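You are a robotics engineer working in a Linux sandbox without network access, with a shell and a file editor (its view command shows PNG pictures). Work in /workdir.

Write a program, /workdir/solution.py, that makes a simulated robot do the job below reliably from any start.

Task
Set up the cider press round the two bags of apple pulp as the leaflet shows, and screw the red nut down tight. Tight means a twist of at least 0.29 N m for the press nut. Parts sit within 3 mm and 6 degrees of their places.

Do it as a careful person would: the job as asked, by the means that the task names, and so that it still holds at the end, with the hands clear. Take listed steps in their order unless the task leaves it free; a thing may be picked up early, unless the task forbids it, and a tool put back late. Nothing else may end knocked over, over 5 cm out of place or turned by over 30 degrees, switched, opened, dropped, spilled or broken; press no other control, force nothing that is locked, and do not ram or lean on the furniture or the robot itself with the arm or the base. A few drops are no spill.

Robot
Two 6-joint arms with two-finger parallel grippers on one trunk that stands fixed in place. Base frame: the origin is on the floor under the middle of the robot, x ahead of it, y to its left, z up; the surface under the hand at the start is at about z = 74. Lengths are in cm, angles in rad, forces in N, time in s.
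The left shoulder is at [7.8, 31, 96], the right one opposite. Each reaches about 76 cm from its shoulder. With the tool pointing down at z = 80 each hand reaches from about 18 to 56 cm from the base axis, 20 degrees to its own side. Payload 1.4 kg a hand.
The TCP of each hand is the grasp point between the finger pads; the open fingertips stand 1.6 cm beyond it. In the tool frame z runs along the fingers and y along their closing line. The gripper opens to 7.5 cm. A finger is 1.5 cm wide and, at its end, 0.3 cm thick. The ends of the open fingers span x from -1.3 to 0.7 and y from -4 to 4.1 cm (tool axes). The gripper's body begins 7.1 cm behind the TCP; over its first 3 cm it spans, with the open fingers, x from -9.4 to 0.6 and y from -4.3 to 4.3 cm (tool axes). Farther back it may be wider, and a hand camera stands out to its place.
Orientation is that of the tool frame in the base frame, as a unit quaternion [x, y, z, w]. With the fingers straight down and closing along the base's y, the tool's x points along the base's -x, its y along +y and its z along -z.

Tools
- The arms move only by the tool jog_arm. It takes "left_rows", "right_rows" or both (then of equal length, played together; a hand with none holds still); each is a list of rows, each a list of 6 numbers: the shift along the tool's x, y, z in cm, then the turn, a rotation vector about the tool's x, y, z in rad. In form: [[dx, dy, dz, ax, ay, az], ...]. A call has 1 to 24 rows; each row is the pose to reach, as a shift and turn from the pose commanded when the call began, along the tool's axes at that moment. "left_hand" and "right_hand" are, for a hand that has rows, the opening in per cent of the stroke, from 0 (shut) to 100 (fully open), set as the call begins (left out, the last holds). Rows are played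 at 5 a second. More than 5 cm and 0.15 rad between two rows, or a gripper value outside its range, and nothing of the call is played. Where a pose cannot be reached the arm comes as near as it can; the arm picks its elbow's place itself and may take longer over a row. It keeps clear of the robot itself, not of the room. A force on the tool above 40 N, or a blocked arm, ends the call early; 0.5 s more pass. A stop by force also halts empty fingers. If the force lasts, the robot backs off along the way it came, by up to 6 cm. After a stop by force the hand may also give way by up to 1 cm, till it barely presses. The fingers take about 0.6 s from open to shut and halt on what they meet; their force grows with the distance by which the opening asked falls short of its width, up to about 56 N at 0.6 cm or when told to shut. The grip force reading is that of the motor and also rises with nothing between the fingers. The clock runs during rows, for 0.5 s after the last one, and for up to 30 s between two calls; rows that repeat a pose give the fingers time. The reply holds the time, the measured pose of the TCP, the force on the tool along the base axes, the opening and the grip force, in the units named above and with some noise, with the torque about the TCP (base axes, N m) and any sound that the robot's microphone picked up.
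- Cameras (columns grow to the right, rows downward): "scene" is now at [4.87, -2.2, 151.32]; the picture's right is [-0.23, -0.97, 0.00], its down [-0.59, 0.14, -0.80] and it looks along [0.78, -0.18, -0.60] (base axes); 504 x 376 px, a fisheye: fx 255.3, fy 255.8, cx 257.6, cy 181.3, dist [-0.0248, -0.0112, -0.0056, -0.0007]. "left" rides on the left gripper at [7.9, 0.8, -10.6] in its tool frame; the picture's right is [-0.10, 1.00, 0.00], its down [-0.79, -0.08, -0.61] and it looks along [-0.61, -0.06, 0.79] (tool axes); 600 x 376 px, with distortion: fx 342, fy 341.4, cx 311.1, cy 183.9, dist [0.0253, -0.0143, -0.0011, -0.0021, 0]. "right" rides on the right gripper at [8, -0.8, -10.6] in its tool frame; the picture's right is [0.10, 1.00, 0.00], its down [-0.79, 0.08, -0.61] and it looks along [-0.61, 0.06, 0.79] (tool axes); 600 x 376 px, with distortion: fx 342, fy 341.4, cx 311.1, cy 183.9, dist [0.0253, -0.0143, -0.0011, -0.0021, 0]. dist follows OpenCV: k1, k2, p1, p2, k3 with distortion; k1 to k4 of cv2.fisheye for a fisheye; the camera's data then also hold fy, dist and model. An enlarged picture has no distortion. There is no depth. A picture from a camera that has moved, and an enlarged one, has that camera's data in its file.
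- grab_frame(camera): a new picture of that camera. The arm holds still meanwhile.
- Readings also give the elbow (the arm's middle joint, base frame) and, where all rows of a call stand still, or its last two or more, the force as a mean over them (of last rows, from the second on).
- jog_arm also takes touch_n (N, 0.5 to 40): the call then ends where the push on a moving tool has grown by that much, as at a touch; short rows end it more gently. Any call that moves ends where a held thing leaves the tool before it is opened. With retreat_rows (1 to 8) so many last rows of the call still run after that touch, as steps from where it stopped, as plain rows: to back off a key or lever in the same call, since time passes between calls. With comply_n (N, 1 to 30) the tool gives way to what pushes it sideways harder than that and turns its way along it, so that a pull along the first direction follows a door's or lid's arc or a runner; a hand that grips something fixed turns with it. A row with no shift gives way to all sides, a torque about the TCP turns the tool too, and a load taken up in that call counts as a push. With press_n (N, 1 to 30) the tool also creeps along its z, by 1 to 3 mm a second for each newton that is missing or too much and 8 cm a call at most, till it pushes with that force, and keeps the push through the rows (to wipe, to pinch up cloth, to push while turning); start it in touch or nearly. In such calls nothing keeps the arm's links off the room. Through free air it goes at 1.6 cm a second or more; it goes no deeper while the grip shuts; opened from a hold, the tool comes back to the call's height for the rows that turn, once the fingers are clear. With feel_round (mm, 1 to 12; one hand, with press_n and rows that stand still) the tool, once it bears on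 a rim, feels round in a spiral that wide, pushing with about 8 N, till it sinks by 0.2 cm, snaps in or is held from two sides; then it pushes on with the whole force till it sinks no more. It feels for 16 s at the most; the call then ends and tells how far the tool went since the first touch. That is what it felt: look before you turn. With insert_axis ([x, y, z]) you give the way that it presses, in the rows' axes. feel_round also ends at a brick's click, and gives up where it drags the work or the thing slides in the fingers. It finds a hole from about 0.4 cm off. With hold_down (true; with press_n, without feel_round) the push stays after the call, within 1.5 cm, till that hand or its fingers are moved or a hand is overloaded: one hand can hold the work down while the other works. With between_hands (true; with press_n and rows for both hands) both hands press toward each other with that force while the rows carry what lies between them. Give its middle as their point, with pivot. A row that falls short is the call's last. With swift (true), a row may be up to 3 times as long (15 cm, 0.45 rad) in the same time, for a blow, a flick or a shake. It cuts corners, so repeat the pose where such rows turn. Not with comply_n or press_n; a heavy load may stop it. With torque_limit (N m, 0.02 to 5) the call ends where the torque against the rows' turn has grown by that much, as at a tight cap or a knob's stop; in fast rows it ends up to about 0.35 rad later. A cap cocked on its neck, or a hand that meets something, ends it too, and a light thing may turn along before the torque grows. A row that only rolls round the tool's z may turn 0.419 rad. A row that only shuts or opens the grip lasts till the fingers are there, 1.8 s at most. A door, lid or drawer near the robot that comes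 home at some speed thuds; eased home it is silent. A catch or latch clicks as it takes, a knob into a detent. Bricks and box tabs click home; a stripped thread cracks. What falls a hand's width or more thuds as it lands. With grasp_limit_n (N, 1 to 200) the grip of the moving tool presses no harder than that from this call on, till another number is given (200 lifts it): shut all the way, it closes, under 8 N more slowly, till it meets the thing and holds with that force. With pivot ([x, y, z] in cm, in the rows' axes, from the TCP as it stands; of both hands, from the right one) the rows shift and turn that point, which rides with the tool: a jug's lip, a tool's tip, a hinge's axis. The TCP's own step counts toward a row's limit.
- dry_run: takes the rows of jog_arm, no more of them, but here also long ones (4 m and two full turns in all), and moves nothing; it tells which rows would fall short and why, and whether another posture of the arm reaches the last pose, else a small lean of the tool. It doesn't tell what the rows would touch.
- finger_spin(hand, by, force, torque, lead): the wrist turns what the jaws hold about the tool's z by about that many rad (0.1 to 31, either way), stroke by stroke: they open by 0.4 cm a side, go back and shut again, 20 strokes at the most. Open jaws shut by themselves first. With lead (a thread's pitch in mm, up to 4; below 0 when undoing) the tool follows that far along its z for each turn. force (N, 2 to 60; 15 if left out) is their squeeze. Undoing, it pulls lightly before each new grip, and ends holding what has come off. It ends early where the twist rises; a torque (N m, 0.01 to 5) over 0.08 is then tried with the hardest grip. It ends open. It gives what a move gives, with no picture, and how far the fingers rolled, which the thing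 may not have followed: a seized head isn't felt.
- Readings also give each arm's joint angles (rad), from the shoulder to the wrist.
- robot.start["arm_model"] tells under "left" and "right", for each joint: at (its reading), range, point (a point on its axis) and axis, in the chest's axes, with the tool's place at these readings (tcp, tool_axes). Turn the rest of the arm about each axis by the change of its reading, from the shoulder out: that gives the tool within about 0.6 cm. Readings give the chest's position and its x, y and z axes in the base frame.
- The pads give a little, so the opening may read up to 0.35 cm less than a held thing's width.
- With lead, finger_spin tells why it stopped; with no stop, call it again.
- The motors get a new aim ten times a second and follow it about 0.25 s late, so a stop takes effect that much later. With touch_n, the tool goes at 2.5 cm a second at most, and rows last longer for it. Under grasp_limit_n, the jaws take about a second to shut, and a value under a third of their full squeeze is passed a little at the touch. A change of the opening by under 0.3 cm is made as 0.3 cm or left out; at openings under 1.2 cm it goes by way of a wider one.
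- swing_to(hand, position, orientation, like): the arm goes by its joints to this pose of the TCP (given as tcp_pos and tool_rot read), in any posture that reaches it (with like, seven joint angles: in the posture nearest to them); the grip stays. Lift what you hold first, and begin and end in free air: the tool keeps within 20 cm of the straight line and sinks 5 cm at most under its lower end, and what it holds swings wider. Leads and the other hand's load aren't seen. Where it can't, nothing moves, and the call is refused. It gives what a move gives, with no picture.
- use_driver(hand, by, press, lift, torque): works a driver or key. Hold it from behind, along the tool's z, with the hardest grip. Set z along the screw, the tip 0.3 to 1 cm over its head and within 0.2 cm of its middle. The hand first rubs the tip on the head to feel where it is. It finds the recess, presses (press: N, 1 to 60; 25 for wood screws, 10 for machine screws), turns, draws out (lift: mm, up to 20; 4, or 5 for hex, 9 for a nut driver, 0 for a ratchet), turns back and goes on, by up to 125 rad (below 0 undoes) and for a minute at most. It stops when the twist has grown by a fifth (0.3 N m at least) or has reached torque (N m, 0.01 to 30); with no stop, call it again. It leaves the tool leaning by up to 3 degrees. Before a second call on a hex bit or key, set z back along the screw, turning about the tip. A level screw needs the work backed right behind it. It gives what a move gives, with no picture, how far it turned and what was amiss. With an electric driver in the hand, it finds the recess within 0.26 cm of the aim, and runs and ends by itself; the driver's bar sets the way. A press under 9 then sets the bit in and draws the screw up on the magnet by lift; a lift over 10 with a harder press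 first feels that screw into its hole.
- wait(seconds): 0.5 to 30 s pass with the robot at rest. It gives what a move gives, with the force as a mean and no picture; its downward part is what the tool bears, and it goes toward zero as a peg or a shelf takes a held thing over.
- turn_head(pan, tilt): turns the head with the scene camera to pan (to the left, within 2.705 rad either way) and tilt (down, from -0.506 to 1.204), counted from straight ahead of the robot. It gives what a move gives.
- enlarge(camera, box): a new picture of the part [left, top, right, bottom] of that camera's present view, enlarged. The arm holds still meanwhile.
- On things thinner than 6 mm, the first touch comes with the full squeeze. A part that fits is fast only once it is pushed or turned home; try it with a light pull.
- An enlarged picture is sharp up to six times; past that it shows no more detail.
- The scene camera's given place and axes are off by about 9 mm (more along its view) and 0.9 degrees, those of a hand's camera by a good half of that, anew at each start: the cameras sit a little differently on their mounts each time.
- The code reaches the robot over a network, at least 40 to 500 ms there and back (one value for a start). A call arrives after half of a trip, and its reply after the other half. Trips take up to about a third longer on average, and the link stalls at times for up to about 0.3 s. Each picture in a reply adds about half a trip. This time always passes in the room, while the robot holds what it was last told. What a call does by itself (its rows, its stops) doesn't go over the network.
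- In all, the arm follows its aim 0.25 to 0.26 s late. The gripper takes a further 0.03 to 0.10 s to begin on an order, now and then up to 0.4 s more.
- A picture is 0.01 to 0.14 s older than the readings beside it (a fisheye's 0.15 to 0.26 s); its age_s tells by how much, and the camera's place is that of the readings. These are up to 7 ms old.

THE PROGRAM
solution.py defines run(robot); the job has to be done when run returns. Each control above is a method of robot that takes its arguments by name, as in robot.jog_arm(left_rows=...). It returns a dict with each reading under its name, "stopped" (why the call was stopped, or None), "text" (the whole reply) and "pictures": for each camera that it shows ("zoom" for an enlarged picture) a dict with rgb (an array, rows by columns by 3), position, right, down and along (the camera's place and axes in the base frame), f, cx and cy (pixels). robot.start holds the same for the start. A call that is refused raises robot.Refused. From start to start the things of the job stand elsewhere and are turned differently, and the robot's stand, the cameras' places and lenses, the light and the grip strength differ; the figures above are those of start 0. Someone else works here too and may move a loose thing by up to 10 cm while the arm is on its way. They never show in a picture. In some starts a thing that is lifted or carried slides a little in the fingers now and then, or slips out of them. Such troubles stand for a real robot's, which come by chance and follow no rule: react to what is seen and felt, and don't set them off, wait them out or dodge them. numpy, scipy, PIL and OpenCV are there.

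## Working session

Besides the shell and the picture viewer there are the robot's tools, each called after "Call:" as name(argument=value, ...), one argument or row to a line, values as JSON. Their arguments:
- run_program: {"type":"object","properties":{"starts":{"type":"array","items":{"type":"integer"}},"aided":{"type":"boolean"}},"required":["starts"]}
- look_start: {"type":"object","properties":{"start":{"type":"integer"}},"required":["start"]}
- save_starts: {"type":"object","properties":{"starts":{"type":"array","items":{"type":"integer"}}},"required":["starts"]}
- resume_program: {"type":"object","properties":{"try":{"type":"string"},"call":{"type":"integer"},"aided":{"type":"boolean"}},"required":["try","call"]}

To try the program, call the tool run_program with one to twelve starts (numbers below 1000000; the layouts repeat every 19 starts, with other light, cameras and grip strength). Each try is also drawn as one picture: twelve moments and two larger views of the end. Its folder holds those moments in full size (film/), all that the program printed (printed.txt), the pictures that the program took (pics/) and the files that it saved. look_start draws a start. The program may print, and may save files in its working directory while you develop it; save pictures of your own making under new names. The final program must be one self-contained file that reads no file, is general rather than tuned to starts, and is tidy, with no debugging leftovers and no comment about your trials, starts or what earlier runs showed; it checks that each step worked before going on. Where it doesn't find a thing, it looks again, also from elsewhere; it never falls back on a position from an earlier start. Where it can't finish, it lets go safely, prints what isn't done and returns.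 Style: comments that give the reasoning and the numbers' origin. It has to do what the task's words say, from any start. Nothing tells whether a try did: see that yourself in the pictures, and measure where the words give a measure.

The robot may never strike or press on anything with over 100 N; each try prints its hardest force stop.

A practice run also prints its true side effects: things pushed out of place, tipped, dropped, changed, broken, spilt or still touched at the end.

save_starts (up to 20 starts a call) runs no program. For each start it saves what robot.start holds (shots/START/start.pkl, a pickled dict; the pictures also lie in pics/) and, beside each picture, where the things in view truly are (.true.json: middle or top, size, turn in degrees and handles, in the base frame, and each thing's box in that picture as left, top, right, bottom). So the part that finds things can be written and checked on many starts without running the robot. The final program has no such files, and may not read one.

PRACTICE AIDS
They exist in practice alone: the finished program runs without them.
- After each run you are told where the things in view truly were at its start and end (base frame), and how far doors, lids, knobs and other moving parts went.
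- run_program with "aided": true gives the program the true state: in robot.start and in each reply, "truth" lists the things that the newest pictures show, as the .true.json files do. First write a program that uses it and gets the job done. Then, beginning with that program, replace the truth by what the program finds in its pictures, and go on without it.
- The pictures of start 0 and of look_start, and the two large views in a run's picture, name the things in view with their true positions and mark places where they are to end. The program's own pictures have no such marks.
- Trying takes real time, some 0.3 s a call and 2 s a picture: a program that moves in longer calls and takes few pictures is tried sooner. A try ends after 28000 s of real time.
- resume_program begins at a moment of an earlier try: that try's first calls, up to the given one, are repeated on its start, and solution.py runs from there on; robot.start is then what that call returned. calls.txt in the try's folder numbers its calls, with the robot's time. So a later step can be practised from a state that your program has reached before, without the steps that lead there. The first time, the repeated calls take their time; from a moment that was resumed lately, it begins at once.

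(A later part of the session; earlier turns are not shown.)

```bash
cd /workdir
cp solution.py data/solution_025.py; cp -r src data/src_025; sed -n '/== state.*drilled/,$p' runs/025_start46/log.txt | cut -c1-200 | grep -v "^     "
```

```text
== state 938 fill drilled block real 1954 cpu 210
plan drilled block right 1.0 [ 46.32 -18.28  75.48] -> [40.99 -0.41 89.32] True
  L110 c944 t1656 r 1.00 0.82 hand [-0.02 -0.03 -0.04 -0.1   0.02  0.09] drilled block [-0.03 -0.04  0.03  0.01 -0.07  0.2 ] [0.07 0.05 0.06]
  L111 c946 t1659 r 0.99 0.84 hand [ 0.04  0.04 -0.01 -0.03 -0.   -0.02] drilled block [ 0.04 -0.01 -0.02  0.   -0.1   0.01] [0.06 0.04 0.04]
   gripped 3.95 of 4.04 lean 24 [ 0.03  0.   -0.06  0.   -0.06  0.  ]
  L112 c960 t1682 r 0.82 0.79 hand [ 0.09 -0.12 -0.04  0.02  0.02  0.07] drilled block [ 0.05  0.01  0.04  0.   -0.15 -0.02] [0.03 0.01 0.02]
  L113 c963 t1686 r 0.85 0.81 hand [-0.   -0.    0.04 -0.05  0.    0.01] drilled block [-0.   -0.   -0.01 -0.01 -0.1   0.04] [0.02 0.01 0.02]
   lower -> 0.16 (end -0.10 entry 5.45) [-0.13 -0.05 -0.16 -0.71  0.39 -0.07] [-2.8 -1.9  2.1]
  L114 c989 t1721 r 0.92 0.80 hand [-0.07  0.05  0.04  0.09 -0.1  -0.05] drilled block [ 0.14 -0.13  0.17  0.24  0.01  0.17] [0.02 0.02 0.03]
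   rests [-0.14  0.13  0.17 -0.24 -0.01  0.17]
  placed drilled block 0.25 cm 0.3 deg
== state 989 fill washer real 2052 cpu 216
plan washer right 3.6 [ 49.04 -32.09  74.87] -> [40.99 -0.41 90.86] True
  L115 c995 t1735 r 0.77 0.85 hand [-0.16  0.09  0.1  -0.   -0.13  0.05] washer [-0.13 -0.09  0.02 -0.01 -0.    0.72] [0.11 0.1  0.13]
  L116 c997 t1737 r 0.81 0.85 hand [-0.04  0.05  0.04  0.07 -0.03  0.05] washer [ 0.01  0.05 -0.07 -0.02 -0.02 -0.18] [0.08 0.08 0.11]
   gripped 3.81 of 3.96 lean 12 [-0.01  0.   -0.22  0.    0.25  0.  ]
  L117 c1011 t1762 r 0.78 0.85 hand [-0.06  0.07 -0.08  0.18 -0.26  0.08] washer [ 0.04  0.07  0.02  0.34 -0.14 -0.  ] [0.01 0.02 0.04]
  L118 c1015 t1767 r 0.81 0.83 hand [0.03 0.   0.01 0.05 0.01 0.06] washer [-0.    0.   -0.01  0.31 -0.11 -0.  ] [0.01 0.02 0.03]
   lower -> 0.31 (end -0.10 entry 3.30) [ 0.13 -0.06 -0.31  0.51  0.37 -0.07] [ 1.3 -1.   1.7]
  L119 c1035 t1794 r 0.85 0.82 hand [ 0.19 -0.05  0.03  0.11 -0.01 -0.12] washer [ 0.08 -0.07  0.26  0.13 -0.15  0.  ] [0.02 0.02 0.04]
   rests [ 0.02 -0.1   0.26  0.   -0.2   0.  ]
  placed washer 0.28 cm 0.2 deg
== state 1035 fill nut real 2149 cpu 223
plan nut right 0.9 [ 43.31 -32.11  75.78] -> [40.96 -0.42 94.33] True
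  L120 c1039 t1806 r 0.84 0.84 hand [ 0.    0.    0.02  0.01  0.   -0.01] nut [ 0.1   0.08  0.13 -0.02 -0.   -0.2 ] [0.13 0.13 0.13]
  L121 c1042 t1810 r 0.87 0.87 hand [ 0.05 -0.02 -0.03 -0.01  0.02 -0.08] nut [-0.13 -0.04 -0.04 -0.03  0.06 -0.29] [0.11 0.1  0.1 ]
   gripped 3.22 of 3.32 lean 24 [ 0.05  0.   -0.06  0.   -0.35  0.  ]
  L122 c1055 t1832 r 0.77 0.85 hand [-0.03  0.03  0.1   0.09 -0.07 -0.  ] nut [ 0.01  0.    0.01 -0.08 -0.18 -0.13] [0.05 0.01 0.03]
  L123 c1059 t1836 r 0.79 0.88 hand [ 0.01 -0.   -0.    0.02  0.02  0.03] nut [ 0.01  0.    0.   -0.06  0.02 -0.03] [0.05 0.01 0.03]
   lower -> -0.15 (end -0.10 entry 0.75) [ 0.11  0.03  0.15 -0.23  0.01 -0.21] [-1.3 -0.6 -2.3]
  L124 c1076 t1858 r 0.86 0.89 hand [-0.06  0.06  0.03  0.04  0.01  0.02] nut [ 0.06 -0.04 -0.11 -0.4  -0.21  0.72] [0.05 0.01 0.06]
   rests [-0.03 -0.06 -0.11 -0.27  0.35  0.72]
  placed nut 0.13 cm 0.4 deg
== state 1076 tighten () real 2235 cpu 229
  L125 c1082 t1876 l 0.83 0.90 hand [-0.02 -0.05  0.09  0.09  0.08 -0.12] nut [ 0.18  0.03  0.04 -0.02  0.1  -0.13] [0.07 0.03 0.05]
  L126 c1084 t1879 l 0.81 0.86 hand [ 0.09 -0.07 -0.03 -0.02  0.11 -0.01] nut [-0.02 -0.   -0.02  0.03  0.23 -0.22] [0.07 0.02 0.04]
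   gripped 3.22 of 3.32 lean 36 [-0.04  0.   -0.13  0.   -0.08  0.  ]
   turn 0.52 [-0.02 -0.18 -0.27  0.    0.   -0.02] [-3.4  2.5  3. ] [-0.03  0.22  0.18] None
   turn 1.05 [ 0.03 -0.18 -0.36  0.   -0.   -0.02] [-0.3  1.2  1.7] [0.01 0.44 0.06] None
   turn 1.57 [-0.1  -0.23 -0.39  0.01 -0.   -0.02] [-2.1  1.3  0.5] [0.01 0.17 0.07] None
   turn 2.09 [-0.16 -0.09 -0.35  0.01  0.   -0.02] [0.  0.3 1.7] [-0.1   0.45  0.06] None
stroke 2.07 False [ 0.03 -0.22 20.2 ]
  L127 c1103 t1925 r 0.78 0.84 hand [ 0.02 -0.1  -0.02  0.1   0.05 -0.02] nut [-0.03 -0.25 -0.05  0.05 -0.02  1.06] [0.08 0.05 0.06]
  L128 c1105 t1928 r 0.80 0.85 hand [ 0.   -0.01 -0.04  0.03 -0.02  0.03] nut [-0.01 -0.02  0.02  0.13 -0.01  0.1 ] [0.06 0.04 0.04]
   gripped 3.28 of 3.32 lean 37 [-0.11  0.   -0.13  0.    0.19 -0.  ]
   turn 0.45 [ 0.12  0.04 -0.31 -0.    0.   -0.01] [ 1.3 -0.9  4. ] [-0.12 -0.01  0.07] None
   turn 0.91 [ 0.13  0.08 -0.34 -0.   -0.   -0.02] [ 1.4 -0.4  3.5] [-0.28  0.07  0.08] None
   turn 1.36 [ 0.12  0.15 -0.31  0.    0.   -0.01] [-0.3 -1.   1.8] [-0.19  0.1   0.06] None
   turn 1.82 [ 0.24 -0.08 -0.35  0.    0.   -0.02] [-4.4 -6.4 -0.3] [ 0.27 -0.28  0.1 ] None
   turn 2.27 [ 0.19 -0.06 -0.37  0.    0.   -0.01] [-0.6 -0.8  0.2] [-0.13 -0.03  0.03] None
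stroke 2.26 False [ 0.15  0.02 20.08]
  L129 c1124 t1971 r 0.82 0.82 hand [-0.07 -0.02  0.01 -0.06 -0.02  0.05] nut [ 0.06  0.02  0.04  0.02  0.02 -2.73] [0.08 0.03 0.06]
  L130 c1126 t1974 r 0.86 0.84 hand [ 0.11 -0.08 -0.06  0.06 -0.02  0.11] nut [ 0.03  0.01  0.    0.05 -0.04  0.31] [0.07 0.02 0.04]
   gripped 3.36 of 3.32 lean 37 [-0.06  0.    0.08 -0.    0.22  0.  ]
   turn 0.49 [ 0.15  0.   -0.31 -0.01  0.   -0.02] [ 0.  -0.2  3.1] [-0.17 -0.01  0.11] None
   turn 0.98 [ 0.19  0.06 -0.31  0.    0.   -0.02] [-0.3  0.1  3.2] [-0.16 -0.16  0.06] None
   turn 1.47 [ 0.13  0.17 -0.35  0.   -0.   -0.02] [1.2 2.  2.3] [-0.37  0.01  0.03] None
   turn 1.95 [ 0.15  0.05 -0.34  0.   -0.   -0.02] [-2.3 -0.5  1.3] [-0.25 -0.11  0.07] None
   turn 2.44 [ 0.12 -0.04 -0.37 -0.   -0.   -0.02] [0.5 1.  1.8] [-0.34  0.01  0.01] None
stroke 2.42 False [ 0.2   0.09 20.07]
  L131 c1145 t2020 l 0.80 0.88 hand [-0.01  0.05  0.06 -0.01  0.04 -0.06] nut [ 0.36 -0.05 -0.    0.03  0.    0.87] [0.07 0.04 0.05]
  L132 c1148 t2024 l 0.80 0.84 hand [ 0.11 -0.12 -0.06  0.09  0.2   0.09] nut [ 0.   -0.   -0.02 -0.07  0.15  0.54] [0.06 0.03 0.04]
   gripped 3.28 of 3.32 lean 36 [ 0.02 -0.    0.01 -0.    0.06  0.  ]
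   turn 0.52 [ 0.01 -0.1  -0.31  0.    0.   -0.02] [ 0.3 -0.5  3.4] [-0.19  0.26  0.1 ] None
   turn 1.05 [-0.03 -0.15 -0.3   0.   -0.   -0.02] [-0.9  3.1  1.5] [-0.06  0.24  0.08] None
   turn 1.57 [-0.06 -0.1  -0.36  0.01 -0.   -0.02] [-0.5  1.3  0.4] [-0.13  0.35  0.06] None
   turn 2.09 [-0.19 -0.05 -0.37  0.01 -0.   -0.02] [-0.5  1.4  0.6] [-0.03  0.39  0.03] None
stroke 2.07 False [ 0.04 -0.24 19.98]
  L133 c1166 t2065 l 0.76 0.92 hand [-0.01  0.03  0.08 -0.04 -0.   -0.07] nut [-0.01 -0.01  0.03  0.02  0.05 -0.64] [0.08 0.05 0.05]
  L134 c1168 t2067 l 0.78 0.85 hand [ 0.09 -0.07 -0.05  0.01  0.14 -0.06] nut [-0.01 -0.01 -0.02 -0.08 -0.   -0.37] [0.06 0.04 0.04]
   gripped 3.30 of 3.32 lean 36 [ 0.01  0.   -0.13 -0.    0.02 -0.  ]
   turn 0.45 [-0.07 -0.17 -0.29  0.    0.   -0.02] [ 0.1 -0.8  0.6] [-0.13 -0.2   0.08] None
   turn 0.91 [-0.03 -0.15 -0.31 -0.   -0.   -0.02] [-0.7  1.5  1.6] [-0.27 -0.06  0.05] None
   turn 1.36 [-0.02 -0.11 -0.33  0.   -0.   -0.02] [-4.8  2.8 -0.8] [-0.45  0.09  0.13] None
   turn 1.82 [-0.12 -0.09 -0.39  0.   -0.   -0.01] [-0.7  1.  -0.2] [-0.13  0.32  0.11] None
   turn 2.27 [-0.22 -0.05 -0.37  0.    0.   -0.03] [ 0.5  1.1 -0.2] [-0.06  0.15  0.03] None
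stroke 2.24 False [ 0.07 -0.24 19.91]
  L135 c1187 t2115 r 0.81 0.86 hand [-0.02 -0.09  0.02  0.02  0.01 -0.04] nut [ 0.11  0.24 -0.02  0.04  0.04  2.12] [0.09 0.03 0.06]
  L136 c1189 t2118 r 0.76 0.86 hand [-0.01 -0.    0.01  0.12  0.01 -0.02] nut [-0.01  0.01 -0.01 -0.01  0.14 -0.05] [0.07 0.02 0.04]
   gripped 3.22 of 3.32 lean 37 [-0.    0.   -0.05  0.    0.12  0.  ]
   turn 0.52 [ 0.06 -0.02 -0.31 -0.01  0.   -0.02] [1.7 1.3 4.1] [-0.39 -0.04  0.05] None
   turn 1.05 [ 0.12 -0.01 -0.34  0.    0.01 -0.01] [-1.5 -1.1  3.5] [-0.03 -0.07  0.07] None
   turn 1.57 [ 0.07  0.05 -0.33  0.    0.01 -0.02] [-0.2 -1.2  1.6] [-0.44  0.24  0.03] None
   turn 2.09 [ 0.02  0.08 -0.36  0.01  0.01 -0.02] [-0.9 -0.2  2. ] [-0.43 -0.01  0.05] None
stroke 2.08 False [ 0.15  0.02 19.82]
  L137 c1208 t2163 l 0.86 0.93 hand [-0.03  0.06  0.09 -0.04 -0.03 -0.07] nut [ 0.28 -0.02  0.04  0.07 -0.09  0.22] [0.07 0.04 0.05]
  L138 c1210 t2166 l 0.83 0.89 hand [ 0.06 -0.09 -0.08  0.11  0.1   0.05] nut [-0.02 -0.   -0.03  0.02  0.02  0.39] [0.06 0.03 0.04]
   gripped 3.28 of 3.32 lean 36 [-0.06  0.   -0.08 -0.    0.15 -0.  ]
   turn 0.52 [-0.01 -0.15 -0.28  0.    0.01 -0.02] [-0.7  0.3  3.5] [-0.13  0.16  0.08] None
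   turn 1.05 [ 0.03 -0.08 -0.28  0.01  0.   -0.02] [-3.6  3.4  1.3] [-0.33  0.13  0.11] None
   turn 1.57 [-0.18 -0.18 -0.4   0.01  0.   -0.02] [ 2.7 -0.2  4.1] [0.26 0.56 0.11] None
   turn 2.09 [-0.19 -0.05 -0.36  0.01 -0.   -0.03] [0.2 0.3 2.4] [0.17 0.4  0.04] None
stroke 2.07 False [ 0.03 -0.22 19.74]
  L139 c1229 t2208 l 0.79 0.95 hand [ 0.    0.06  0.13 -0.04  0.09 -0.04] nut [-0.1  -0.03  0.03 -0.06 -0.02 -1.89] [0.09 0.04 0.05]
  L140 c1231 t2211 l 0.76 0.84 hand [ 0.05 -0.02 -0.07 -0.01  0.1  -0.  ] nut [ 0.08 -0.02 -0.06 -0.07 -0.01 -0.  ] [0.07 0.03 0.03]
   gripped 3.36 of 3.32 lean 48 [-0.07  0.   -0.11 -0.    0.15  0.  ]
   turn 0.49 [-0.03 -0.12 -0.35 -0.    0.01 -0.03] [ 1.9 -2.7  1.3] [-0.12  0.22  0.12] None
   turn 0.98 [ 0.01 -0.13 -0.24 -0.   -0.01 -0.02] [-0.8  0.8  1.3] [-0.28  0.01  0.07] None
   turn 1.47 [-0.   -0.11 -0.31  0.   -0.01 -0.03] [-2.8  3.3 -0.7] [-0.37 -0.06  0.12] None
   turn 1.95 [-0.05 -0.08 -0.4   0.   -0.   -0.02] [-1.6  1.6 -0.4] [-0.12  0.1   0.07] None
   turn 2.44 [-0.16 -0.04 -0.35 -0.    0.   -0.02] [-6.5  2.  -0.1] [-0.15 -0.03  0.09] None
stroke 2.43 False [ 0.08 -0.2  19.61]
  L141 c1251 t2262 r 0.78 0.83 hand [ 0.   -0.1  -0.02  0.08 -0.    0.09] nut [ 0.04  0.26  0.09 -0.06 -0.02  1.29] [0.09 0.05 0.06]
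  L142 c1253 t2265 r 0.84 0.85 hand [-0.01 -0.02 -0.01 -0.03 -0.02  0.05] nut [ 0.08  0.06  0.03 -0.17 -0.04 -0.26] [0.07 0.04 0.04]
   gripped 3.28 of 3.32 lean 37 [-0.07 -0.   -0.08 -0.    0.1   0.  ]
   turn 0.49 [ 0.15  0.06 -0.27 -0.01  0.   -0.02] [-0.4 -1.6  2.9] [ 0.1  -0.19  0.07] None
   turn 0.98 [ 0.23  0.08 -0.29  0.   -0.   -0.01] [-2.3 -2.5  3.6] [ 0.09 -0.31  0.07] None
   turn 1.47 [ 0.31  0.03 -0.37  0.   -0.   -0.01] [-3.9 -2.5  1.6] [ 0.14 -0.19  0.04] None
   turn 1.95 [ 0.31 -0.   -0.34  0.    0.   -0.01] [-3.3 -2.7 -0.6] [ 0.01 -0.06  0.1 ] None
   turn 2.44 [ 0.27 -0.11 -0.37 -0.    0.   -0.02] [-3.1 -2.7  0.2] [-0.19 -0.1   0.06] None
stroke 2.42 False [ 0.26  0.09 19.62]
  L143 c1272 t2309 r 0.80 0.78 hand [-0.12 -0.02  0.06  0.02 -0.1   0.01] nut [-0.17 -0.01  0.06 -0.07 -0.06 -1.01] [0.1  0.03 0.05]
  L144 c1274 t2312 r 0.77 0.77 hand [ 0.11 -0.09 -0.04 -0.04  0.09  0.07] nut [ 0.11 -0.   -0.07 -0.08 -0.24  0.03] [0.09 0.03 0.03]
   gripped 3.36 of 3.32 lean 49 [ 0.05  0.    0.06  0.    0.02 -0.  ]
   turn 0.49 [ 0.16  0.05 -0.34 -0.    0.   -0.02] [-0.6 -1.8  1.9] [-0.13 -0.24  0.05] None
   turn 0.98 [ 0.27  0.08 -0.28  0.01 -0.   -0.02] [-2.6 -2.7  1.8] [ 0.05 -0.45  0.08] None
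   turn 1.47 [ 0.34  0.08 -0.39  0.01 -0.   -0.02] [-0.3  0.3  1.8] [-0.36  0.11  0.08] None
   turn 1.95 [ 0.3   0.03 -0.33  0.01 -0.01 -0.01] [-1.5 -1.  -0.5] [-0.17 -0.22  0.05] None
   turn 2.44 [ 0.33 -0.13 -0.34 -0.01 -0.02 -0.01] [-1.7 -1.7 -0.2] [-0.11  0.08  0.05] None
stroke 2.43 False [ 0.3   0.13 19.54]
  L145 c1295 t2361 l 0.82 0.94 hand [-0.04  0.06  0.07  0.    0.02 -0.12] nut [-0.44  0.12  0.05 -0.05  0.02 -0.02] [0.07 0.04 0.05]
  L146 c1297 t2364 l 0.81 0.86 hand [ 0.1  -0.07 -0.06  0.04  0.16  0.07] nut [-0.01 -0.01 -0.02 -0.02 -0.09  0.55] [0.06 0.03 0.04]
   gripped 3.28 of 3.32 lean 36 [ 0.   -0.   -0.07 -0.    0.16  0.  ]
   turn 0.52 [-0.06 -0.17 -0.29  0.    0.01 -0.02] [-1.7  2.   3.2] [-0.34 -0.1   0.07] None
   turn 1.05 [-0.08 -0.14 -0.3   0.    0.01 -0.02] [-1.2  2.7  2. ] [-0.32 -0.17  0.06] None
   turn 1.57 [-0.17 -0.15 -0.39  0.    0.01 -0.02] [0.  1.  2.6] [0.27 0.21 0.06] None
   turn 2.09 [-0.26 -0.04 -0.34  0.01  0.01 -0.02] [-0.1  0.9  0.9] [0.03 0.25 0.04] None
stroke 2.08 False [ 0.05 -0.26 19.49]
  L147 c1315 t2403 l 0.85 0.86 hand [-0.07  0.1   0.09 -0.11  0.08 -0.06] nut [-0.02  0.05  0.02 -0.02 -0.06 -2.27] [0.08 0.03 0.06]
  L148 c1317 t2406 l 0.78 0.83 hand [ 0.13 -0.06 -0.02  0.01  0.13 -0.11] nut [ 0.01  0.02 -0.02  0.06  0.06 -0.24] [0.06 0.03 0.04]
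   gripped 3.36 of 3.32 lean 36 [-0.03  0.    0.05 -0.    0.09 -0.  ]
   turn 0.49 [ 0.   -0.12 -0.3  -0.    0.   -0.02] [-0.6 -0.3  0.7] [-0.23 -0.01  0.06] None
   turn 0.98 [ 0.   -0.16 -0.33 -0.   -0.01 -0.02] [-2.   1.4  1.7] [-0.35 -0.11  0.14] None
   turn 1.47 [-0.03 -0.16 -0.31 -0.   -0.   -0.01] [-1.4  2.3 -0.6] [-0.17 -0.1   0.05] None
   turn 1.95 [-0.14 -0.2  -0.37 -0.01  0.   -0.02] [0.5 0.2 0.9] [0.19 0.19 0.06] None
   turn 2.44 [-0.28 -0.17 -0.37 -0.01  0.01 -0.01] [-2.5  0.  -0.2] [0.18 0.17 0.07] None
stroke 2.43 False [ 0.08 -0.21 19.42]
  L149 c1337 t2456 r 0.74 0.86 hand [-0.03 -0.11  0.03  0.01 -0.02  0.03] nut [-0.14 -0.26  0.04 -0.   -0.    0.99] [0.09 0.04 0.06]
  L150 c1339 t2459 r 0.76 0.86 hand [ 0.01 -0.02 -0.02  0.01  0.01  0.02] nut [-0.06 -0.01  0.    0.11  0.01 -0.42] [0.07 0.03 0.04]
   gripped 3.36 of 3.32 lean 37 [-0.14  0.   -0.04  0.    0.38  0.  ]
   turn 0.45 [ 0.14 -0.03 -0.3  -0.01  0.   -0.02] [-0.7 -1.4  3. ] [-0.1  -0.17  0.09] None
   turn 0.91 [ 0.23 -0.07 -0.33  0.    0.   -0.02] [-0.5 -1.5  2. ] [-0.06 -0.03  0.12] None
   turn 1.36 [ 0.2  -0.04 -0.34  0.    0.   -0.02] [-3.8 -3.1  1.1] [-0.08 -0.31  0.08] None
   turn 1.82 [ 0.18 -0.1  -0.36  0.    0.   -0.02] [-1.9 -0.9  1.2] [-0.46  0.19 -0.05] None
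   turn 2.27 [ 0.09 -0.14 -0.36 -0.    0.   -0.02] [-1.3 -0.8  1.8] [-0.34  0.04 -0.02] None
stroke 2.25 False [ 0.32  0.03 19.4 ]
  L151 c1357 t2500 r 0.79 0.82 hand [-0.13 -0.04  0.03 -0.06 -0.1   0.02] nut [ 0.07  0.05  0.03 -0.01 -0.03  0.16] [0.08 0.04 0.06]
  L152 c1359 t2503 r 0.80 0.85 hand [ 0.1  -0.07 -0.03  0.    0.03  0.03] nut [0.04 0.   0.   0.11 0.07 0.12] [0.06 0.03 0.04]
   gripped 3.28 of 3.32 lean 37 [-0.09  0.    0.01 -0.    0.32  0.  ]
   turn 0.49 [ 0.16  0.06 -0.25 -0.01  0.01 -0.03] [-1.9 -2.2  2.6] [ 0.13 -0.57  0.05] None
   turn 0.98 [ 0.17  0.19 -0.32  0.01  0.01 -0.02] [-1.9 -1.3  6.5] [-0.3  -0.37  0.18] None
   turn 1.47 [ 0.23  0.12 -0.37  0.01  0.01 -0.03] [-2.6 -1.1  3.1] [-0.47 -0.16  0.07] None
   turn 1.95 [ 0.25  0.02 -0.32  0.01  0.01 -0.02] [-3.1 -2.4  1.3] [-0.38 -0.19  0.02] None
   turn 2.44 [ 0.25 -0.1  -0.35  0.01  0.   -0.03] [-1.1  1.1  3.1] [-0.56  0.32  0.02] None
stroke 2.41 False [ 0.36  0.15 19.3 ]
  L153 c1380 t2553 l 0.81 0.93 hand [-0.05  0.1   0.12 -0.02  0.   -0.03] nut [ 0.44 -0.2  -0.   -0.01  0.02  3.18] [0.08 0.04 0.05]
  L154 c1383 t2558 l 0.74 0.85 hand [ 0.1  -0.02 -0.08 -0.05  0.12  0.02] nut [-0.07 -0.01 -0.06  0.13  0.14 -0.03] [0.06 0.03 0.03]
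   gripped 3.33 of 3.32 lean 48 [-0.01  0.    0.03  0.   -0.12 -0.  ]
   turn 0.49 [ 0.01 -0.12 -0.3  -0.    0.   -0.01] [0.5 0.1 2.3] [-0.15  0.2   0.01] None
   turn 0.98 [-0.03 -0.24 -0.23  0.   -0.   -0.02] [-2.5  1.1  1.6] [-0.11  0.03  0.1 ] None
   turn 1.47 [-0.08 -0.29 -0.38  0.   -0.   -0.02] [ 0.2 -0.2  2.3] [0.1  0.15 0.09] None
   turn 1.95 [-0.1  -0.19 -0.37 -0.   -0.   -0.02] [-2.4  0.6 -0.8] [-0.27 -0.02  0.08] None
   turn 2.44 [-0.22 -0.2  -0.38 -0.    0.01 -0.  ] [-1.1  0.4 -0.4] [-0.17  0.03  0.04] None
stroke 2.44 False [ 0.12 -0.2  19.14]
  L155 c1402 t2601 l 0.87 0.86 hand [-0.06  0.09  0.08 -0.01  0.01 -0.04] nut [0.08 0.03 0.07 0.03 0.06 0.17] [0.08 0.03 0.05]
  L156 c1405 t2606 l 0.76 0.83 hand [ 0.12 -0.04 -0.   -0.04  0.1  -0.05] nut [-0.02  0.01  0.   -0.02 -0.04 -0.41] [0.06 0.03 0.04]
   gripped 3.36 of 3.32 lean 36 [ 0.07  0.   -0.05 -0.    0.    0.  ]
   turn 0.49 [-0.04 -0.08 -0.26  0.   -0.   -0.02] [-3.8  4.3  0.2] [-0.26 -0.24  0.04] None
   turn 0.98 [-0.03 -0.12 -0.36 -0.   -0.   -0.02] [-0.7  0.   2.9] [-0.21  0.09  0.05] None
   turn 1.47 [-0.07 -0.16 -0.34  0.   -0.   -0.02] [-1.9 -0.1  0.5] [0.09 0.1  0.11] None
   turn 1.95 [-0.14 -0.09 -0.38  0.    0.   -0.02] [ 0.2 -0.6  0.8] [0.16 0.58 0.01] None
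   turn 2.44 [-0.26 -0.08 -0.32 -0.    0.01 -0.  ] [-5.5  2.6 -0.5] [-0.07 -0.09  0.07] None
stroke 2.44 False [ 0.06 -0.18 19.12]
  L157 c1426 t2657 r 0.79 0.86 hand [ 0.   -0.11 -0.04  0.08 -0.05  0.07] nut [ 0.14  0.29  0.05 -0.02 -0.07 -0.54] [0.08 0.05 0.06]
  L158 c1428 t2660 r 0.83 0.82 hand [-0.04  0.04  0.06 -0.12  0.01  0.04] nut [ 0.06  0.05  0.03 -0.15 -0.01 -0.05] [0.06 0.04 0.04]
   gripped 3.30 of 3.32 lean 37 [-0.05  0.   -0.07  0.    0.3  -0.  ]
   turn 0.49 [ 0.19  0.   -0.32 -0.    0.   -0.01] [-0.1 -0.7  2.8] [-0.2  -0.29  0.07] None
   turn 0.98 [ 0.24  0.06 -0.3   0.    0.   -0.02] [-1.8 -2.6  2.5] [ 0.11 -0.09  0.12] None
   turn 1.47 [ 0.35 -0.02 -0.34  0.   -0.   -0.04] [-2.5 -2.7  0.9] [ 0.11 -0.03  0.35] None
  !! call 1437 jog_arm stopped in row 8 (right hand): the torque grew by the amount asked; the commanded pose is now the measured one | ['stopped in row 8 (right hand): the torque grew by the amount a
   turn 1.95 [ 0.36 -0.05 -0.39  0.02 -0.01 -0.32] [ 0.5 -0.7  1.3] [ 0.65 -0.06  0.21] stopped in row 8 (right hand): the torque grew by the amount asked; the commanded pose is now the measured one
stroke 1.64 True [ 0.33  0.11 19.15]
  L159 c1449 t2708 l 0.86 0.87 hand [-0.1   0.08  0.03  0.    0.1  -0.05] nut [ 0.36 -0.23  0.   -0.    0.01 -1.06] [0.06 0.03 0.06]
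  L160 c1451 t2711 l 0.82 0.85 hand [ 0.07 -0.02  0.02 -0.03  0.17 -0.08] nut [-0.01 -0.01 -0.02  0.01  0.01 -0.02] [0.05 0.02 0.04]
   gripped 3.36 of 3.32 lean 24 [ 0.08  0.    0.11  0.   -0.24  0.  ]
  !! call 1456 jog_arm stopped in row 9 (left hand): the torque grew by the amount asked; the commanded pose is now the measured one | ['stopped in row 9 (left hand): the torque grew by the amount ask
   turn 0.48 [ 0.04 -0.03 -0.33  0.01  0.   -0.21] [-0.2  0.9 -1.1] [ 0.02 -0.16 -0.07] stopped in row 9 (left hand): the torque grew by the amount asked; the commanded pose is now the measured one
stroke 0.27 True [-0.   -0.17 19.12]
End calls 1464 real 3560 cpu 253
```

View /workdir/runs/025_start46/film.png

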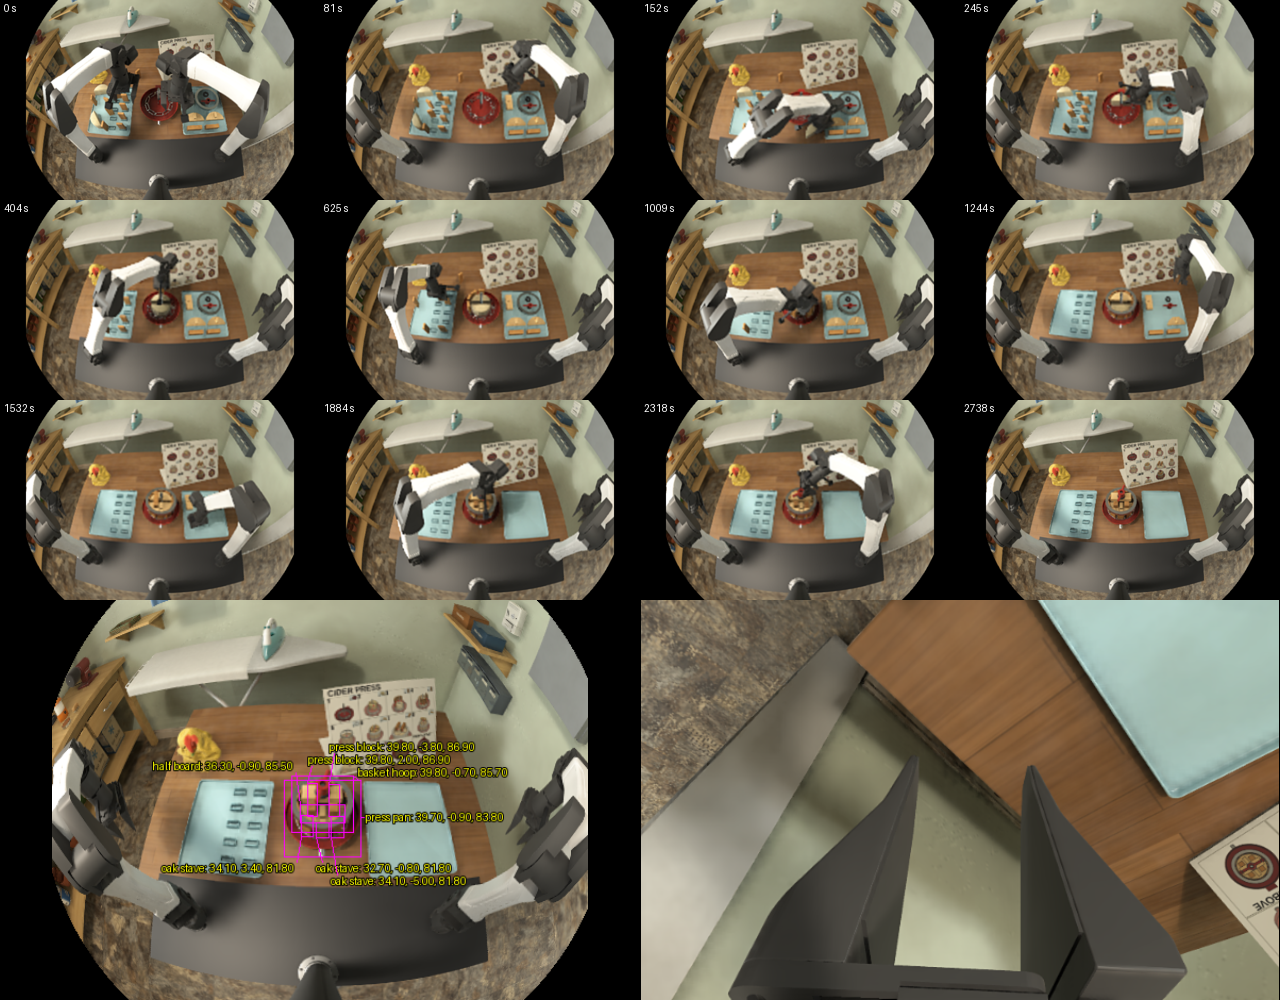

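```bash
cd /workdir; ls; ls runs | tail -30; wc -l src/*.py
```

```text
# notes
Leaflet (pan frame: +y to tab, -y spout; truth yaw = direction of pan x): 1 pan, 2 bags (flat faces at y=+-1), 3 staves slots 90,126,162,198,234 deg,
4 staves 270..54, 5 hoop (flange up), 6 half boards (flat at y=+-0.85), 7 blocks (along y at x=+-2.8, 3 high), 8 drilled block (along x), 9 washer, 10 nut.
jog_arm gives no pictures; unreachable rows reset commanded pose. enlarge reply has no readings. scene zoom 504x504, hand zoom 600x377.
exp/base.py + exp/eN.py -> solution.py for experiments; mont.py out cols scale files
exp/kin.py: analytic fk/ik verified. enlarge box must be inside the picture. runs/006_start4/log.pkl = calibration set (scene zooms + hand pics of the pan).
Robot's base plate (z~88, x<~14) hides near strip & must be avoided. Keep prints short (run_program echoes them).
calib sets now runs/007_start{4,9}/log.pkl (load() in exp/base.py; files >40MB get lost at restarts). Two starts in one run_program call run in parallel.
build.py
data
dev.py
exp
mont.py
pics
runs
shots
solution.py
src
start0
tab.py
013_start22
014_start22
014_start32
014_start35
014_start37
015_start17
016_start17
017_start22
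018_start12
018_start22
019_start12
019_start22
020_start1
020_start12
020_start6
021_start12
022_start6
023_start3
023_start5
024_start12
024_start17
024_start6
025_start40
025_start42
025_start44
025_start46
025_start47
025_start49
025_start54
025_start55
   303 src/a_geom.py
   289 src/b_view.py
   216 src/c_parts.py
   324 src/d_survey.py
   294 src/e_arm.py
   264 src/f_plan.py
   184 src/g_bench.py
   246 src/h_work.py
    98 src/i_job.py
  2218 total
```

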